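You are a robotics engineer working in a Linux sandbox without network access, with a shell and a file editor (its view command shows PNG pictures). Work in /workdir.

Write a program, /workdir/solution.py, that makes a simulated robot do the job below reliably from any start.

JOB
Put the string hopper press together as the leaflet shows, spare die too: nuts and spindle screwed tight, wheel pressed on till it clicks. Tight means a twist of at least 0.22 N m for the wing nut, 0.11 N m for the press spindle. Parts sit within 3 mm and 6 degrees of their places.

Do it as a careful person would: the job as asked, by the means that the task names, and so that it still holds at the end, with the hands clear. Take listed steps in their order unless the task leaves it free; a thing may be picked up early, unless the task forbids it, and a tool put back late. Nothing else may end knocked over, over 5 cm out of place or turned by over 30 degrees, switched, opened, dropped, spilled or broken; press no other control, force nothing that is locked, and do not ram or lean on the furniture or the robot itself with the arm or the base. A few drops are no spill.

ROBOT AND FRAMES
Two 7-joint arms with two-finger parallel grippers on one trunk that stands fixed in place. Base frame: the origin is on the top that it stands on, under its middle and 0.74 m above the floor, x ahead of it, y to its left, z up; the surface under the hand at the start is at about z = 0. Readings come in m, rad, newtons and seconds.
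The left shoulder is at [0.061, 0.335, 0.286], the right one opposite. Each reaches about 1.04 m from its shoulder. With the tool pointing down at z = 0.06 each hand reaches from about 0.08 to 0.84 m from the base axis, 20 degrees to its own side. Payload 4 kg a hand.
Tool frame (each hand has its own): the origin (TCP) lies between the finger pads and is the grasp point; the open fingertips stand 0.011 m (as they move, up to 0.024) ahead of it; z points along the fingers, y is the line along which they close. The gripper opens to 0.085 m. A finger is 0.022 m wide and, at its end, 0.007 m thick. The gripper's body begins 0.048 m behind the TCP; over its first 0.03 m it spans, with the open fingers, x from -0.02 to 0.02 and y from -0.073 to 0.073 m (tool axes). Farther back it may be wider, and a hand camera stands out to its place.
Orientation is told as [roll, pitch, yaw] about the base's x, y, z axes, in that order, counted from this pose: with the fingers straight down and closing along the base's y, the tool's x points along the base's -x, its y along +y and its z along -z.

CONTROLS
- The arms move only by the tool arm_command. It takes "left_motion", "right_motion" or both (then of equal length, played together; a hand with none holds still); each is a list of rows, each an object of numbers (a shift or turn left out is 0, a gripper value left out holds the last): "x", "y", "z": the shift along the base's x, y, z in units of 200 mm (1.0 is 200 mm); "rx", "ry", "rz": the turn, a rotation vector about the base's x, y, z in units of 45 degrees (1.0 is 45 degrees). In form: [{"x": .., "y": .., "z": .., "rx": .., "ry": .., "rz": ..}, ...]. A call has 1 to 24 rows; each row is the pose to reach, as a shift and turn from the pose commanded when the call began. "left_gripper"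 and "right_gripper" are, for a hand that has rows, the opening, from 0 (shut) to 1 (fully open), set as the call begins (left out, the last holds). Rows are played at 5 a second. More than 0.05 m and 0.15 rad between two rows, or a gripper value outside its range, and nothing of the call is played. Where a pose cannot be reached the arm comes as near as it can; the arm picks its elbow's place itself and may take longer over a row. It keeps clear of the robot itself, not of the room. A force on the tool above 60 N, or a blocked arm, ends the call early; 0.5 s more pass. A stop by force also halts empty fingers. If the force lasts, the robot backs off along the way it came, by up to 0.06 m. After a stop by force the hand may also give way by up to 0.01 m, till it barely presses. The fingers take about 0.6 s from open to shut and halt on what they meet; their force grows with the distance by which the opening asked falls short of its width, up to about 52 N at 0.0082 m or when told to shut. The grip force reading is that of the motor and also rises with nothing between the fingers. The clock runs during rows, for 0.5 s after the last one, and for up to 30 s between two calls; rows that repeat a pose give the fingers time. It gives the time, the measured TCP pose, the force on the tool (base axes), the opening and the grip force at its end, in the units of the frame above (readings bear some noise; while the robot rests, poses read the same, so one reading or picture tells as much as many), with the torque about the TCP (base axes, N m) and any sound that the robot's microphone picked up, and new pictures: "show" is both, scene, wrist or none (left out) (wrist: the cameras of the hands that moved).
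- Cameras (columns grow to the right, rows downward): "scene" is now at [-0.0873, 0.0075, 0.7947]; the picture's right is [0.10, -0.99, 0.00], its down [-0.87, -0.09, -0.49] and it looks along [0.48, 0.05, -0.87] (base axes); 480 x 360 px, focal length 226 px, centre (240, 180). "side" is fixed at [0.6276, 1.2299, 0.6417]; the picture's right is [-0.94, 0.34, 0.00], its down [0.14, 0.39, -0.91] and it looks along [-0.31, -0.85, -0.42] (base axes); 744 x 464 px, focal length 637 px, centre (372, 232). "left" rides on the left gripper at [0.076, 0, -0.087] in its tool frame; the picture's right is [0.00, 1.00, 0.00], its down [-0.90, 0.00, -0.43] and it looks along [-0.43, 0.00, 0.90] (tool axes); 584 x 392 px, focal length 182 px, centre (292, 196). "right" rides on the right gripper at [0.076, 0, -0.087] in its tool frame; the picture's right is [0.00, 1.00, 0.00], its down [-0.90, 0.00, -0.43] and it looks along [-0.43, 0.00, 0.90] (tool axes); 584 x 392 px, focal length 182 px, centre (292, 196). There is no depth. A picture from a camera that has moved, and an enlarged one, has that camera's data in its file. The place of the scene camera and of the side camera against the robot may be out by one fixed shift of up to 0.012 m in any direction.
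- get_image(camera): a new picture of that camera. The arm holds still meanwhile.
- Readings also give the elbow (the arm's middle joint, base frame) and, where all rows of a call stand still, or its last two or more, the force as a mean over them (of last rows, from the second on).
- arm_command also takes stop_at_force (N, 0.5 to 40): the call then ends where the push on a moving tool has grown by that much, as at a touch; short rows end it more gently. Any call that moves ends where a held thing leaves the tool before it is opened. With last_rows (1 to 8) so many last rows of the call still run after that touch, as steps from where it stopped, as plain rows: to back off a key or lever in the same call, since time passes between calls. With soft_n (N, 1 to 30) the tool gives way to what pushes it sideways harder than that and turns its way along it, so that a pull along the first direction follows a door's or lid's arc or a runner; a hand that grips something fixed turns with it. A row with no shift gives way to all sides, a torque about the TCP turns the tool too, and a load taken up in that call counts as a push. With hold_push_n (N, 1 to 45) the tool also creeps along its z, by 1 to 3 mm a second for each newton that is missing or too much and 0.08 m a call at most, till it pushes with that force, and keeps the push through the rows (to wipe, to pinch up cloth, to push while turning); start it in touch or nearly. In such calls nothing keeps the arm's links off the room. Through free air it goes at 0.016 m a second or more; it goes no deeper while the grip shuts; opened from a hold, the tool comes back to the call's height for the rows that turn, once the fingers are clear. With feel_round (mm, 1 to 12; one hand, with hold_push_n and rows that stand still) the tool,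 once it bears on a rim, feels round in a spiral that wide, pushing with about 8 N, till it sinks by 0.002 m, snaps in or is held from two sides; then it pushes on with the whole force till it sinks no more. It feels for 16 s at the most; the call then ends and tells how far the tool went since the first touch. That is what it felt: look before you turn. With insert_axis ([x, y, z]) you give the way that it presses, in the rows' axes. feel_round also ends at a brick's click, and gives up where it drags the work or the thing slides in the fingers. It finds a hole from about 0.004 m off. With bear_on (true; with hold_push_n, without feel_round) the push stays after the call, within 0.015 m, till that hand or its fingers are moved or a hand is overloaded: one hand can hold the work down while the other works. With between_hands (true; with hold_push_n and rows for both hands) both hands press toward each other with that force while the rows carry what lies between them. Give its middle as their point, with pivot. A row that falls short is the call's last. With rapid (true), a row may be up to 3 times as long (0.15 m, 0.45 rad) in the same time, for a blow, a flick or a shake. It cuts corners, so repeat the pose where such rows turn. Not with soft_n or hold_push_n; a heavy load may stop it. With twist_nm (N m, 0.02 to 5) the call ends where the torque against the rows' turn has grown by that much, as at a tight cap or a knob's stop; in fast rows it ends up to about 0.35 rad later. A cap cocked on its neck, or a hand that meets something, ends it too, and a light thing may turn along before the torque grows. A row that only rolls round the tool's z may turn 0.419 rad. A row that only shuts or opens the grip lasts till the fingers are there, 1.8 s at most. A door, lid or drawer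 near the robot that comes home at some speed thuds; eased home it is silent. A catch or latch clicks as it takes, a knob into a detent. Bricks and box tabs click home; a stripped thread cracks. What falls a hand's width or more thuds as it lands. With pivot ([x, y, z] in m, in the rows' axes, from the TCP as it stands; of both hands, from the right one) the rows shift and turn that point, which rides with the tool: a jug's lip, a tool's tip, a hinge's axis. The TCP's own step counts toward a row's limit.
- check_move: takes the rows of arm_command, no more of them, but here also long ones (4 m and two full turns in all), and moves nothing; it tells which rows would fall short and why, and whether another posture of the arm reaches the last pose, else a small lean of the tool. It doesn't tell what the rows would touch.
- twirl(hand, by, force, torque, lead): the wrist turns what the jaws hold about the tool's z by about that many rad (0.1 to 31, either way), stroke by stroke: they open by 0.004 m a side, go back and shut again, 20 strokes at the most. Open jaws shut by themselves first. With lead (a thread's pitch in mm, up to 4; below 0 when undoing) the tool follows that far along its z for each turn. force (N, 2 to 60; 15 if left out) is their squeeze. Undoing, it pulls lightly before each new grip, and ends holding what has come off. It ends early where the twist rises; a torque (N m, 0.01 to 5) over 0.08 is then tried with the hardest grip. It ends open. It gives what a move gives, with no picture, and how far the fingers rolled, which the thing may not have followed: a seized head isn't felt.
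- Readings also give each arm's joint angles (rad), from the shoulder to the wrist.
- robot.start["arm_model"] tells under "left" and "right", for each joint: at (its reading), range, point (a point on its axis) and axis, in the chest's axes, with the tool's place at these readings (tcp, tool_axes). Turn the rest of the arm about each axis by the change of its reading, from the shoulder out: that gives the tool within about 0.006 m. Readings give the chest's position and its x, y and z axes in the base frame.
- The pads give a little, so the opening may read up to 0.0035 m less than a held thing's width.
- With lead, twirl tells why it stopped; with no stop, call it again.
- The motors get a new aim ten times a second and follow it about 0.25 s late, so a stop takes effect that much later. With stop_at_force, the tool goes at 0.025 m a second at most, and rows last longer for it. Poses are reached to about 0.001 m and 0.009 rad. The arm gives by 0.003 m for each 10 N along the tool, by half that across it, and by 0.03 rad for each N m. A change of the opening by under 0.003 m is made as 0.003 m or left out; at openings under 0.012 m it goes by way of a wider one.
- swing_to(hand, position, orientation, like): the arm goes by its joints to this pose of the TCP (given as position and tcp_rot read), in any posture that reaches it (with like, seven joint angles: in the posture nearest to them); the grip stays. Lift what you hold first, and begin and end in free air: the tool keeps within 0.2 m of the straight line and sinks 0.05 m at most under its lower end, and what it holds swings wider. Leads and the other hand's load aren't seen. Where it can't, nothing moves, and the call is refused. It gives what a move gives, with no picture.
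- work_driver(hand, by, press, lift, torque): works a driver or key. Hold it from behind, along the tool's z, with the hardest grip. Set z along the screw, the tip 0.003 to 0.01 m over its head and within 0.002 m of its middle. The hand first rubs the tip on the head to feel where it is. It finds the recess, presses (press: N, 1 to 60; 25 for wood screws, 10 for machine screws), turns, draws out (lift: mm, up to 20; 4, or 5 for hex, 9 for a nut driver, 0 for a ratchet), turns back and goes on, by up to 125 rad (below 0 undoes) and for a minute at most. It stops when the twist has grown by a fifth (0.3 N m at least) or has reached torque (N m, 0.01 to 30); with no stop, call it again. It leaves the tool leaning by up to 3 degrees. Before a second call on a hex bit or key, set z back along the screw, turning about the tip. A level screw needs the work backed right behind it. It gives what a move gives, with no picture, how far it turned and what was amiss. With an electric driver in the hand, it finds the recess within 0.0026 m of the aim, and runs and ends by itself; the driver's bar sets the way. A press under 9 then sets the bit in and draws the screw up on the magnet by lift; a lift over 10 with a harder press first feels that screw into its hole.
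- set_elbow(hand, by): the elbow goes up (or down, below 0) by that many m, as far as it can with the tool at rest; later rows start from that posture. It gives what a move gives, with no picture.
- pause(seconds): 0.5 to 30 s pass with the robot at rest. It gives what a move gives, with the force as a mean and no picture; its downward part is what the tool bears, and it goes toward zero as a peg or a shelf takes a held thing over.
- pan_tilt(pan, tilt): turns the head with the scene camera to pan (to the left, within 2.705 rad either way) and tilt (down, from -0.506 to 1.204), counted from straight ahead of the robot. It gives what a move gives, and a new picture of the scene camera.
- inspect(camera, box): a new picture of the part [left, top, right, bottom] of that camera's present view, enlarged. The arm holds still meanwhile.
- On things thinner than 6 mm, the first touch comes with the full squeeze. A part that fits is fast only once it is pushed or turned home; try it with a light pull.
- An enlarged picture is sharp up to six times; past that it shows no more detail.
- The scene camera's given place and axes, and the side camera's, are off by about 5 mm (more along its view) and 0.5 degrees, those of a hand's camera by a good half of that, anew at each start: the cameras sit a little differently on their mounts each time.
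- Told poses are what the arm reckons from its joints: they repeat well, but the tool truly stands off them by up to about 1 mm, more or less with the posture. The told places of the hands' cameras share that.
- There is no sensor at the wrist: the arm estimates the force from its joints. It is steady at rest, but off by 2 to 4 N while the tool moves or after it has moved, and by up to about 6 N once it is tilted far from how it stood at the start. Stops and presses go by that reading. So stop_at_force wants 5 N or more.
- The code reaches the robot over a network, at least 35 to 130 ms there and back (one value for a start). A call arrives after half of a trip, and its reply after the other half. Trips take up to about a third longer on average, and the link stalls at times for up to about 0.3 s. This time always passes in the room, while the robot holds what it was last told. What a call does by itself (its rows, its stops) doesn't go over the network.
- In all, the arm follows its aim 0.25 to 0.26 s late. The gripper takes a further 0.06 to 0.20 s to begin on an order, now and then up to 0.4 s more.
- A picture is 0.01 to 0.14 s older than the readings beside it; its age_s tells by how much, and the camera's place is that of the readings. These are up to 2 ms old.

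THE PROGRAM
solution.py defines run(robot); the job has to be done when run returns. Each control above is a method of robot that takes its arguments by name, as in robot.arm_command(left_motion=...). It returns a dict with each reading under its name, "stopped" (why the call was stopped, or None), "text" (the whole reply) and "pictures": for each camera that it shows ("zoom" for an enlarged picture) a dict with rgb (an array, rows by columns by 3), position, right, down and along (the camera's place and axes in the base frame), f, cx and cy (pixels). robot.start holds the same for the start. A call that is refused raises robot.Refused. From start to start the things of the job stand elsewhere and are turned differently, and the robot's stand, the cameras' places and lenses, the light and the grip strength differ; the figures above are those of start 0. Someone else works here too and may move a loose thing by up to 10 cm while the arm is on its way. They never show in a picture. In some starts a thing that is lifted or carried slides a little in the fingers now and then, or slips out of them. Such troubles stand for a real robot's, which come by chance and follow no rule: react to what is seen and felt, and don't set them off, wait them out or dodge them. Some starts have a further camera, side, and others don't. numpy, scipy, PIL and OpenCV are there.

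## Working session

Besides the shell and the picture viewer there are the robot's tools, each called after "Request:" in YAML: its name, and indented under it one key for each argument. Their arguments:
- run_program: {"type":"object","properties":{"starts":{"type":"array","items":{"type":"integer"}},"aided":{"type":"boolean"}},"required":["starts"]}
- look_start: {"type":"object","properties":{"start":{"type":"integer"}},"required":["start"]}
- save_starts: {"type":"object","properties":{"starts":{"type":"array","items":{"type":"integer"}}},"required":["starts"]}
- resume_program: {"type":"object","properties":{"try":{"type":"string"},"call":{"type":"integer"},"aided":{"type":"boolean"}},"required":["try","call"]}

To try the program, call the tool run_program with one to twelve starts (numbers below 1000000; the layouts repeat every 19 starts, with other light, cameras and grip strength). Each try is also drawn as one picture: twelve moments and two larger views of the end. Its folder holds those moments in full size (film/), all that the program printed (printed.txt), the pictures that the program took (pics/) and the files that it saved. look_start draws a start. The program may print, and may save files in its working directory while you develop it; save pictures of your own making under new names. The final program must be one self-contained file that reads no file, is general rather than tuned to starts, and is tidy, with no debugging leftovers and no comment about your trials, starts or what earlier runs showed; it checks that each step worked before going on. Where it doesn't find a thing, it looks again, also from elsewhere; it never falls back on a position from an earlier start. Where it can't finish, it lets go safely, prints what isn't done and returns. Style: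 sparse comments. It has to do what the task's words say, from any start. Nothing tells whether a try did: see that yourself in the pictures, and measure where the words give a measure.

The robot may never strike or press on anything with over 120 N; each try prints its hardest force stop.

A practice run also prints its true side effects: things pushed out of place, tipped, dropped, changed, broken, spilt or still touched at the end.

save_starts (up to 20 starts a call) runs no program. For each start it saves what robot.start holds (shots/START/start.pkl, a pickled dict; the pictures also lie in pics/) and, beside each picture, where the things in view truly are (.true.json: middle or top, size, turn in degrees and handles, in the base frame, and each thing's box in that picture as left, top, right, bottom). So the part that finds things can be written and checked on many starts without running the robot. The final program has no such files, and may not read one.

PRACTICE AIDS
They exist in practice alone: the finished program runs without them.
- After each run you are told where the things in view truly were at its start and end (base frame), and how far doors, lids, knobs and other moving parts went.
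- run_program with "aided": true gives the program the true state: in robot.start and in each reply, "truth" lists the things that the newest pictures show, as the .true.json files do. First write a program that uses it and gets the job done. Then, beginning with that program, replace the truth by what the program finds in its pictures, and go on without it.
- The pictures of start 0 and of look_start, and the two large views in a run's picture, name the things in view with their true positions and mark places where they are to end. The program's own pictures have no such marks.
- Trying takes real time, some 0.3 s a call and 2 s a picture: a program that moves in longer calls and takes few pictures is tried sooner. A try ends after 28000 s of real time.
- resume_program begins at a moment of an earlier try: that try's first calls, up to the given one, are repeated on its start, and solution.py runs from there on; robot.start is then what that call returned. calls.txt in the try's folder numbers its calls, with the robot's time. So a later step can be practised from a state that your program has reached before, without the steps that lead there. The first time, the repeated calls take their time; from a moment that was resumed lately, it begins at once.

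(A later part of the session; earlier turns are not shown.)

```bash
cd /workdir; ls; ls dev dev/src runs | head -100; wc -l dev/src/*.py dev/*.py
```

```text
__pycache__
dev
pics
runs
shots
solution.py
start0
dev:
aid.py
ba.py
build.sh
cam0.pkl
collect1.py
collect2.py
collect3.py
kin0.py
lg.sh
lib0.py
meas.py
off.py
plans.py
resume.sh
sheet.py
show.py
src
st.py
t1.py
t2.py
t3.py
trace.py

dev/src:
00_head.py
10_shapes.py
20_body.py
30_motion.py
40_vision.py
45_search.py
50_grips.py
60_cell.py
70_handling.py
80_job.py

runs:
002_start1
003_start0
004_start0
005_start0
006_start0
006_start14
006_start3
006_start7
007_start0
008_start2
008_start6
009_start0
009_start17
009_start22
009_start26
009_start33
009_start34
010_start0
010_start1
011_start0
011_start1
012_start0
012_start1
013_start0
014_start0
015_start2
015_start3
015_start4
015_start5
015_start6
015_start7
   101 dev/src/00_head.py
   250 dev/src/10_shapes.py
   149 dev/src/20_body.py
   241 dev/src/30_motion.py
   211 dev/src/40_vision.py
   177 dev/src/45_search.py
   177 dev/src/50_grips.py
   138 dev/src/60_cell.py
   185 dev/src/70_handling.py
   112 dev/src/80_job.py
    13 dev/aid.py
    54 dev/ba.py
    56 dev/collect1.py
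    82 dev/collect2.py
    15 dev/collect3.py
    40 dev/kin0.py
    46 dev/lib0.py
    28 dev/meas.py
    26 dev/off.py
    39 dev/plans.py
    14 dev/sheet.py
    15 dev/show.py
     9 dev/st.py
    22 dev/t1.py
    11 dev/t2.py
    30 dev/t3.py
   107 dev/trace.py
  2348 total
```

```bash
cd /workdir; cat dev/src/00_head.py dev/src/10_shapes.py dev/src/20_body.py
```

```text
"""Assembles the string hopper press in the order of its leaflet.

Parts are found and measured by fitting models of their shapes to the edges in
the hand cameras' pictures. Grips and arm postures are chosen against the same
models, and every step is checked by sight or by feel before the next begins.
"""
from dataclasses import dataclass
from functools import cached_property, lru_cache

import cv2
import numpy as np
from scipy import ndimage
from scipy.optimize import least_squares
from scipy.sparse.csgraph import dijkstra
from scipy.spatial.distance import cdist
from scipy.spatial.transform import Rotation

MM = 1e-3
DEG = np.pi / 180
X, Y, Z = np.eye(3)
DOWN = np.diag([-1.0, 1.0, -1.0])
HANDS = ("left", "right")


class Setback(Exception):
    """An attempt did not work out and may be tried afresh."""


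class Astray(Setback):
    """A thing is not where it was believed to be."""

    def __init__(self, thing, why):
        super().__init__(f"the {thing.shape.name} {why}")
        self.thing = thing


# ---------------------------------------------------------------- geometry

def norm(v):
    return np.sqrt(np.einsum("...i,...i", v, v))


def unit(v):
    return v / np.maximum(norm(v), 1e-12)[..., None]


def turn(rotvec):
    return Rotation.from_rotvec(rotvec).as_matrix()


def rotvec(R):
    return Rotation.from_matrix(R).as_rotvec()


def frame(p=(0, 0, 0), R=np.eye(3)):
    T = np.eye(4)
    T[:3, :3], T[:3, 3] = R, p
    return T


def spin(angle):
    return frame(R=turn(angle * Z))


def inverse(T):
    return np.linalg.inv(T)


def carry(T, points):
    return points @ np.swapaxes(T[..., :3, :3], -1, -2) + (T[:3, 3] if T.ndim == 2 else T[..., None, :3, 3])


def shifted(T, offset):
    T = T.copy()
    T[..., :3, 3] += offset
    return T


def twisted(T, twist, about):
    R = turn(twist[3:])
    return frame(about + twist[:3] - R @ about, R) @ T


def swing_between(a, b):
    """The least rotation that takes direction a to direction b."""
    axis = np.cross(a, b)
    return turn(unit(axis) * np.arctan2(norm(axis), a @ b))


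def angle_between(a, b):
    return np.arctan2(norm(np.cross(a, b)), (a * b).sum(-1))


def heading(angle):
    return np.array([np.cos(angle), np.sin(angle), 0.0])


def along(a, b, step):
    n = max(1, int(round(norm(b - a) / step)))
    return a + (np.arange(n)[:, None] + 0.5) / n * (b - a)


# ------------------------------------------------------------------ shapes

class Solid:
    """A body made from a polygon, with a distance field of that polygon."""

    def __init__(self, polygon, pose):
        self.polygon = np.array(polygon, float) * MM
        self.pose, self.unpose = pose, inverse(pose)
        self.sides = list(zip(self.polygon, np.roll(self.polygon, -1, 0)))
        ways = unit(np.roll(self.polygon, -1, 0) - self.polygon)
        self.corners = self.polygon[(ways * np.roll(ways, 1, 0)).sum(1) < np.cos(25 * DEG)]

    @cached_property
    def field(self):
        lo, hi = self.polygon.min(0) - 0.02, self.polygon.max(0) + 0.02
        cell = max((hi - lo).max() / 500, 0.2 * MM)
        grid = np.stack(np.meshgrid(*(np.arange(a, b + cell, cell) for a, b in zip(lo, hi)), indexing="ij"), -1)
        gap, inside = np.full(grid.shape[:2], np.inf), np.zeros(grid.shape[:2], bool)
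        for a, b in self.sides:
            rel, side = grid - a, b - a
            if isinstance(self, Prism) or a[0] > 0 or b[0] > 0:
                share = np.clip(rel @ side / (side @ side), 0, 1)
                gap = np.minimum(gap, norm(rel - share[..., None] * side))
            if side[1]:
                crosses = (rel[..., 1] < 0) != (rel[..., 1] < side[1])
                inside ^= crosses & (rel[..., 0] + 1e-9 < rel[..., 1] * side[0] / side[1])
        return lo, cell, np.where(inside, -gap, gap)

    def planar(self, u, v):
        lo, cell, field = self.field
        i, j = (u - lo[0]) / cell, (v - lo[1]) / cell
        ci, cj = np.clip(i, 0, field.shape[0] - 1), np.clip(j, 0, field.shape[1] - 1)
        return field[(ci + 0.5).astype(int), (cj + 0.5).astype(int)] + cell * np.hypot(i - ci, j - cj)

    def blocks(self, points, eye):
        """Whether this body lies between each point and the eye."""
        points, eye = carry(self.unpose, points), carry(self.unpose, eye)
        rays = unit(eye - points)
        slopes = 1 / np.where(np.abs(rays) < 1e-9, 1e-9, rays)
        a, b = (self.box[0] - points) * slopes, (self.box[1] - points) * slopes
        near = np.maximum(np.minimum(a, b).max(1), 0)
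        far = np.minimum(np.maximum(a, b).min(1), norm(eye - points))
        hit = far > near
        if hit.any():
            t = near[hit, None] + (far - near)[hit, None] * np.linspace(0.1, 0.98, 28) ** 1.5
            hit[hit] = self.distance(points[hit, None] + t[..., None] * rays[hit, None]).min(1) < -0.25 * MM
        return hit


class Lathe(Solid):
    """A (radius, height) profile in mm, counterclockwise, revolved about z."""

    def __init__(self, profile, at=(0, 0, 0)):
        super().__init__(profile, frame(np.array(at) * MM))
        r, (z0, z1) = self.polygon[:, 0].max(), (self.polygon[:, 1].min(), self.polygon[:, 1].max())
        self.box = np.array([[-r, -r, z0], [r, r, z1]])

    def distance(self, p):
        return self.planar(np.hypot(p[..., 0], p[..., 1]), p[..., 2])

    def creases(self, step):
        for r, z in self.corners[self.corners[:, 0] > 0]:
            a = np.linspace(0, 2 * np.pi, max(8, int(2 * np.pi * r / step)), endpoint=False)
            yield np.c_[r * np.cos(a), r * np.sin(a), z + 0 * a], np.c_[-np.sin(a), np.cos(a), 0 * a]

    def contours(self, eye, step):
        for (r0, z0), (r1, z1) in self.sides:
            if z1 - z0 > 1.6 * MM:
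                cosine = (r0 + (r1 - r0) / (z1 - z0) * (eye[2] - z0)) / max(np.hypot(*eye[:2]), 1e-9)
                for sign in (-1, 1) if abs(cosine) < 1 else ():
                    out = heading(np.arctan2(eye[1], eye[0]) + sign * np.arccos(cosine))
                    yield line(r0 * out + z0 * Z, r1 * out + z1 * Z, step)


class Prism(Solid):
    """An outline in mm, drawn out from z0 to z1."""

    def __init__(self, outline, z0, z1, pose=np.eye(4)):
        super().__init__(outline, pose)
        self.box = np.c_[[self.polygon.min(0), self.polygon.max(0)], [z0 * MM, z1 * MM]]

    def distance(self, p):
        flat = self.planar(p[..., 0], p[..., 1])
        high = np.maximum(self.box[0, 2] - p[..., 2], p[..., 2] - self.box[1, 2])
        return np.minimum(np.maximum(flat, high), 0) + np.hypot(np.maximum(flat, 0), np.maximum(high, 0))

    def contours(self, eye, step):
        return ()

    def creases(self, step):
        z0, z1 = self.box[:, 2]
        for a, b in self.sides:
            for z in (z0, z1):
                yield line(np.r_[a, z], np.r_[b, z], step)
        for a in self.corners if z1 - z0 > 6 * MM else ():
            yield line(np.r_[a, z0], np.r_[a, z1], step)


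def line(a, b, step):
    points = along(a, b, step)
    return points, np.tile(unit(b - a), (len(points), 1))


def block(x0, x1, y0, y1, z0, z1):
    return Prism([(x0, y0), (x1, y0), (x1, y1), (x0, y1)], z0, z1)


def sleeve(bore, outer, z0, z1, chamfer, at=(0, 0, 0)):
    c = chamfer
    return Lathe([(bore + c, z0), (outer, z0), (outer, z1), (bore + c, z1), (bore, z1 - c), (bore, z0 + c)], at)


def rod(radius, z0, z1, at):
    return Lathe([(0, z0), (radius, z0), (radius, z1), (0, z1)], at)


class Shape:
    """Solids in a part's own frame: z is up and 0 at its foot, as it is fitted.

    order is its symmetry about z, 0 for round things; a reversible one is the same upside down.
    """

    def __init__(self, name, solids, colour=None, order=0, reversible=False):
        self.name, self.solids, self.colour, self.order = name, solids, colour, order
        self.reversible = reversible
        self.cloud = self.edges(np.array([1.0, 0, 0]), 3 * MM)[0]
        self.box = np.array([self.cloud.min(0), self.cloud.max(0)])
        self.middle = self.box.mean(0) * ([1, 1, 1] if order == 1 else Z)
        self.height = self.box[1, 2]
        self.radius = norm(self.cloud - self.middle).max()

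    @lru_cache(maxsize=None)
    def creases(self, step):
        runs = [(carry(s.pose, p), t @ s.pose[:3, :3].T) for s in self.solids for p, t in s.creases(step)]
        return tuple(map(np.concatenate, zip(*runs)))

    def edges(self, eye, step):
        """Points and directions, about step apart, of the creases and of the contours as seen from eye."""
        runs = [(carry(s.pose, p), t @ s.pose[:3, :3].T) for s in self.solids for p, t in s.contours(carry(s.unpose, eye), step)]
        return tuple(map(np.concatenate, zip(self.creases(1.15 ** round(np.log(step) / np.log(1.15))), *runs)))

    def alike(self, steps=24):
        """The moves that leave the shape looking the same."""
        n = self.order or steps
        moves = np.array([spin(2 * np.pi * i / n) for i in range(n)])
        over = frame(self.height * Z, turn(np.pi * Y))
        return np.r_[moves, over @ moves] if self.reversible else moves

    @cached_property
    def balls(self):
        """A row of balls (x, y, z, radius) that covers the shape."""
        size = np.ptp(self.box, axis=0)
        way = np.eye(3)[size.argmax()] * size.max() / 2
        centres = along(self.middle - way, self.middle + way, np.median(size) / 2)
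        gaps = norm(self.cloud[:, None] - centres)
        owner = gaps.argmin(1)
        return np.c_[centres, [gaps[owner == i, i].max(initial=0.01) for i in range(len(centres))]]


UPRIGHT_PLANE = frame(R=turn(90 * DEG * X))
POST_X, POST_Y, PLATE_TOP = 80, 30, 18
SPARE_AT = (-60, -50)
POST = [(0, 18), (5.95, 18), (5.95, 162), (3.9, 165.3), (3.9, 181), (3.05, 182), (0, 182)]
CUP = [(0, 0), (25.9, 0), (25.9, 12), (29.5, 12), (29.5, 17.7), (23.4, 17.7), (22.5, 16.8), (22.5, 2.8), (0, 2.8)]
WING = [(8.5, 2.6), (11.9, 3.1), (20.8, 14.1), (19.4, 21.1), (16.8, 23), (11.4, 21.8), (6.3, 12)]
LOBES = [(27.6 + 1.2 * np.cos(8 * a)) * heading(a)[:2] for a in np.arange(64) * np.pi / 32]

STAND = Shape("press stand", [
    block(-109.3, 109.3, -89.3, 89.3, 6, PLATE_TOP),
    Lathe([(36.2, 18), (39.7, 18), (39.7, 23.8), (36.2, 23.8)], (0, POST_Y, 0)),
    Lathe([(27, 18), (30.7, 18), (30.7, 23.8), (27, 23.8)], (*SPARE_AT, 0)),
    Lathe(POST, (-POST_X, POST_Y, 0)), Lathe(POST, (POST_X, POST_Y, 0))], "red", 1)
DISH = Shape("catch dish", [
    Lathe([(0, 0), (34.4, 0), (34.4, 7.2), (50, 17.7), (49.7, 18.6), (33.6, 7.8), (33.6, 0.8), (0, 0.8)])], "steel")
STAR_DIE = Shape("star die", [Lathe(CUP)], "copper")
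NOODLE_DIE = Shape("noodle die", [Lathe(CUP)], "brass")
SHORT_SPACER = Shape("short spacer", [sleeve(6.5, 11, 0, 40, 1)], "steel", reversible=True)
LONG_SPACER = Shape("long spacer", [sleeve(6.5, 11, 0, 80, 1)], "steel", reversible=True)
BRACKET = Shape("barrel bracket", [
    sleeve(26.4, 35.9, 0, 12, 1.5), block(34, 70, -10.8, 10.8, 0, 12), block(-70, -34, -10.8, 10.8, 0, 12),
    sleeve(6.5, 12.9, 0, 12, 1.4, (POST_X, 0, 0)), sleeve(6.5, 12.9, 0, 12, 1.4, (-POST_X, 0, 0))], "red", 2)
BARREL = Shape("barrel", [
    Lathe([(18.3, 0), (20.8, 0), (21.8, 1), (21.8, 14), (25.35, 14), (25.35, 62), (19.7, 62), (18.4, 60.7)])], "brass")
PISTON = Shape("piston", [
    Lathe([(0, 0), (16.7, 0), (17.7, 1), (17.7, 36), (25.4, 36), (25.4, 50), (0, 50)]), rod(9, 49, 51.5, (0, 0, 0))], "wood")
BRIDGE = Shape("top bridge", [
    sleeve(5, 14.9, 0, 16, 1.2), block(11, 71, -9.8, 9.8, 0, 16), block(-71, -11, -9.8, 9.8, 0, 16),
    sleeve(6.4, 12.9, 0, 16, 1.4, (POST_X, 0, 0)), sleeve(6.4, 12.9, 0, 16, 1.4, (-POST_X, 0, 0))], "red", 2)
NUT = Shape("wing nut", [
    Lathe([(4.4, 0), (8.9, 0), (8.9, 12), (4.4, 12)]),
    Prism(WING, -1.8, 1.8, UPRIGHT_PLANE), Prism(WING, -1.8, 1.8, spin(np.pi) @ UPRIGHT_PLANE)], "brass", 2)
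SPINDLE = Shape("press spindle", [
    Lathe([(0, 0), (3.3, 0), (4.2, 1), (4.2, 36), (14.9, 36), (14.9, 52), (3.75, 52), (3.75, 63.3), (3.05, 64), (0, 64)])], "steel")
WHEEL = Shape("hand wheel", [Prism(LOBES, 0, 14), Lathe([(0, 14), (23.8, 14), (19.8, 18), (0, 18)])], "black", 8)
SOCKET = Shape("socket", [Lathe([(4.8, 0), (11.9, 0), (11.9, 20.5), (6.1, 20.5), (4.8, 19.2)])])
SOCKET_AT = (-45, -200, 0)
MAT = Shape("mat", [block(-169.3, 169.3, -439.3, 439.3, -10, 0)], order=1)
FIXTURES = Shape("fixtures", [
    *(rod(6, 0, 12, (x, y, 0)) for x in (-120, -45) for y in (172, 234)),
    *(block(91, 139, y - 5, y + 5, 0, 12) for y in (-342, -238)),
    *(block(6, 44, y - 5, y + 5, 0, 12) for y in (-327, -253))], order=1)
LEAFLET = Shape("leaflet", [Prism([(180, -10), (390, -10), (390, 260), (325, 260)], -225, 225, UPRIGHT_PLANE)], order=1)
WALL = Shape("wall", [block(385, 600, -1200, 1200, -10, 1200), block(310, 390, 560, 1200, 100, 1200)], order=1)
UNEXPLORED = Shape("unexplored", [block(130, 750, -800, 800, 0, 200), block(690, 750, -800, 800, 0, 900)], order=1)
MAT_TOP = 0.01
KIT = {BRACKET: 1, BRIDGE: 1, DISH: 1, STAR_DIE: 1, NOODLE_DIE: 1, BARREL: 1, PISTON: 1, WHEEL: 1, SPINDLE: 1,
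       LONG_SPACER: 2, SHORT_SPACER: 2, NUT: 2}


@dataclass(eq=False)
class Thing:
    shape: Shape
    pose: np.ndarray

    @classmethod
    def about(cls, shape, middle, R):
        return cls(shape, frame(middle - R @ shape.middle, R))

    @property
    def middle(self):
        return carry(self.pose, self.shape.middle)

    @property
    def axis(self):
        return self.pose[:3, 2]

    @property
    def points(self):
        return carry(self.pose, self.shape.cloud)

    @property
    def bounds(self):
        half = np.abs(self.pose[:3, :3]) @ np.ptp(self.shape.box, axis=0) / 2
        return self.middle - half, self.middle + half

    def distance(self, points):
        local = carry(inverse(self.pose), points)
        return np.min([s.distance(carry(s.unpose, local)) for s in self.shape.solids], 0)

    def blocks(self, points, eye):
        hidden = np.zeros(len(points), bool)
        rays = unit(points - eye)
        near = norm(np.cross(self.middle - eye, rays)) < self.shape.radius
        if near.any():
            back = inverse(self.pose)
            local, eye = carry(back, points[near]), carry(back, eye)
            hidden[near] = np.any([s.blocks(local, eye) for s in self.shape.solids], 0)
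        return hidden


# -------------------------------------------------------- the robot's body

CAMERA_AT = np.array([0.076, 0, -0.087])
CAMERA_AXES = turn(-25.5 * DEG * Y) @ turn(90 * DEG * Z)
FULL_OPENING = 0.085
JOINT_MARGIN = 0.1


def chain(a, b, radius, step=None):
    a, b = np.array(a, float), np.array(b, float)
    n = int(np.ceil(norm(b - a) / (step or 1.1 * radius))) + 1
    return np.c_[np.linspace(a, b, n), np.full(n, radius)]


def fingertip(opening):
    """How far the fingertips stand ahead of the TCP."""
    return np.sqrt(0.0575 ** 2 - (opening / 2 - 0.0057) ** 2) - 0.033


@lru_cache(maxsize=None)
def _hand_balls(opening_mm):
    y, tip = opening_mm / 2, fingertip(opening_mm * MM) / MM
    share = opening_mm * MM / FULL_OPENING
    knuckle, driver = (y + 25.5, tip - 51), (55.5 + 6.6 * share, -64 - 23.6 * share)
    finger = [chain((-9, y + 2, tip - 2), (9, y + 2, tip - 2), 2, 6), chain((-9, y + 5, tip - 2), (9, y + 5, tip - 2), 2, 9),
              chain((-7.5, y + 3.5, tip - 7), (7.5, y + 3.5, tip - 7), 3.5, 7.5)]
    for s in (-1, 1):
        finger += [chain((5 * s, y + 6.5, tip - 13), (5 * s, y + 6.5, tip - 36), 6.5, 8),
                   chain((10 * s, y + 9, tip - 45), (10 * s, 16, -75), 9, 16),
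                   chain((6 * s, *knuckle), (6 * s, *driver), 9, 14)]
    finger = np.concatenate(finger + [chain((0, y + 14, tip - 47), (0, *knuckle), 10), chain((0, *driver), (0, 31, -84), 11, 16)])
    body = [chain((0, -14, -69), (0, 14, -69), 20, 14), chain((0, 0, -124), (0, 0, -310), 44, 35),
            *(chain((x, -18, -109), (x, 18, -109), 19, 18) for x in (-20, 20)),
            *(chain((-44, y, -95), (-44, y, -112), 15, 17) for y in (-8, 8)),
            chain((45, 0, -119), (70, 0, -108), 9, 25), chain((82, 0, -100), (82, 0, -100), 20),
            chain((62, -36, -156), (62, 36, -156), 21, 24)]
    return np.concatenate([finger, finger * [1, -1, 1, 1], *body]) * MM


def hand_balls(opening):
    """Balls (x, y, z, radius) in the tool frame that make up a hand."""
    return _hand_balls(int(round(np.clip(opening, 0, FULL_OPENING) / MM)))


def wary_hand(opening):
    """The hand's balls with a margin that grows from the fingertips backwards."""
    balls = hand_balls(opening).copy()
    balls[:, 3] += np.clip(0.05 * (fingertip(opening) - balls[:, 2]), 0.6 * MM, 7 * MM)
    return balls


def carry_balls(T, balls):
    centres = carry(T, balls[:, :3])
    return np.concatenate([centres, np.broadcast_to(balls[:, 3:], centres.shape[:-1] + (1,))], -1)


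def ball_gap(a, b):
    """The least gap between the balls a[..., :, :] and the balls b."""
    return (norm(a[..., :, None, :3] - b[..., None, :, :3]) - a[..., :, None, 3] - b[..., None, :, 3]).min((-1, -2))


TRUNK = np.concatenate([
    chain((0, 0, 0), (0, 0, 0.045), 0.06), chain((0, 0, 0.1), (-0.16, 0, 0.75), 0.035),
    *(chain((-0.1, y, 0.095), (0.07, y, 0.095), 0.025) for y in (-0.015, 0.015)),
    chain((-0.1, -0.05, 0.79), (-0.1, 0.05, 0.79), 0.07)])
COLUMNS = {hand: chain((0.06, y, 0), (0.06, y, 0.286), 0.053, 0.03) for hand, y in zip(HANDS, (0.33, -0.33))}
BODY = np.concatenate([TRUNK, *COLUMNS.values()])


def wrap(a):
    return (a + np.pi) % (2 * np.pi) - np.pi


def zyz(R):
    """Both sets of z-y-z angles of rotations R, stacked on a new last-but-one axis."""
    a = np.stack([np.arctan2(R[..., 1, 2], R[..., 0, 2]), np.arccos(np.clip(R[..., 2, 2], -1, 1)),
                  np.arctan2(R[..., 2, 1], -R[..., 2, 0])], -1)
    return np.stack([a, wrap(a * [1, -1, 1] + [np.pi, 0, np.pi])], -2)


class Linkage:
    """Kinematics of one arm."""

    def __init__(self, start, hand):
        model, axes, origin = start["arm_model"][hand], np.array(start["chest axes"]).T, np.array(start["chest position"])
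        self.at = np.array(model["at"])
        self.lo, self.hi = np.array(model["range"]).T
        self.points = np.array(model["point"]) @ axes.T + origin
        self.axes = unit(np.array(model["axis"]) @ axes.T)
        self.cross = np.array([np.cross(np.eye(3), a) for a in self.axes])
        self.tool = frame(axes @ model["tcp"] + origin, turn(rotvec(axes @ np.array(model["tool_axes"]).T)))
        tool, points, axes = (a[0] for a in self.forward(np.zeros((1, 7))))
        self.signs = np.sign(axes.sum(1))
        self.tool_at_zero = tool[:3, :3]
        self.shoulder = np.r_[points[0, :2], points[1, 2]]
        self.upper, self.fore, self.wrist = np.diff([*points[[1, 3, 5], 2], tool[2, 3]])

    def forward(self, q):
        """Tool poses, and a point and the axis of each joint, for rows of joint angles."""
        R, t = np.tile(np.eye(3), (len(q), 1, 1)), np.zeros((len(q), 3))
        points, axes = np.empty((2, len(q), 7, 3))
        for j, K in enumerate(self.cross):
            points[:, j], axes[:, j] = R @ self.points[j] + t, R @ self.axes[j]
            a = (q[:, j] - self.at[j])[:, None, None]
            R = R @ (np.eye(3) + np.sin(a) * K + (1 - np.cos(a)) * (K @ K))
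            t = points[:, j] - R @ self.points[j]
        T = np.tile(np.eye(4), (len(q), 1, 1))
        T[:, :3, :3], T[:, :3, 3] = R, t
        return T @ self.tool, points, axes

    def follow(self, q, goal, rounds=6):
        """The least change of each row of q that brings the tool to goal, and the miss."""
        for _ in range(rounds):
            T, points, axes = self.forward(q)
            miss = np.c_[goal[..., :3, 3] - T[:, :3, 3], 0.3 * rotvec(goal[..., :3, :3] @ T[:, :3, :3].transpose(0, 2, 1))]
            J = np.concatenate([np.cross(axes, T[:, None, :3, 3] - points), 0.3 * axes], 2)
            step = (J @ np.linalg.solve(J.transpose(0, 2, 1) @ J + 1e-4 * np.eye(6), miss[..., None]))[..., 0]
            q = q + step / np.maximum(1, np.abs(step).max(1) / 0.4)[:, None]
        return q, norm(miss)

    def postures(self, T, n=24):
        """Rough joint angles for tool poses T, all round the elbow's circle: (poses, 4n, 7), NaN if out of reach."""
        span = T[:, :3, 3] - self.wrist * T[:, :3, 2] - self.shoulder
        length, way = norm(span)[:, None, None], unit(span)[:, None]
        cosine = (self.upper ** 2 + length ** 2 - self.fore ** 2) / (2 * self.upper * length)
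        sine = np.sqrt(np.where(np.abs(cosine) < 1, 1 - cosine ** 2, np.nan))
        side = unit(np.cross(way, Z + 1e-6 * X))
        a = np.linspace(-0.62 * np.pi, 0.62 * np.pi, n)[None, :, None]
        upper = cosine * way + sine * (np.cos(a) * np.cross(side, way) + np.sin(a) * side)
        fore = (span[:, None] - self.upper * upper) / self.fore
        hinge = unit(np.cross(upper, fore))
        at_elbow = np.stack([np.cross(hinge, fore), hinge, fore], -2)
        q = np.empty((len(T), n, 2, 2, 7))
        q[..., :3] = zyz(np.stack([np.cross(hinge, upper), hinge, upper], -1))[:, :, :, None]
        q[..., 3] = angle_between(upper, fore)[:, :, None, None]
        q[..., 4:] = zyz(at_elbow @ (T[:, None, :3, :3] @ self.tool_at_zero.T))[:, :, None]
        return q.reshape(len(T), -1, 7) * self.signs

    def slack(self, q):
        return np.minimum(q - self.lo, self.hi - q).min(-1)

    def balls(self, q):
        """Tool poses and the balls of upper arm and forearm."""
        T, points, _ = self.forward(q)
        t = np.linspace(0, 1, 9)[1:, None]
        limbs = [points[:, a, None] + t * (points[:, b] - points[:, a])[:, None] for a, b in ((1, 3), (3, 5))]
        return T, np.concatenate([np.concatenate(limbs, 1), np.full((len(q), 16, 1), 0.055)], -1)
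```

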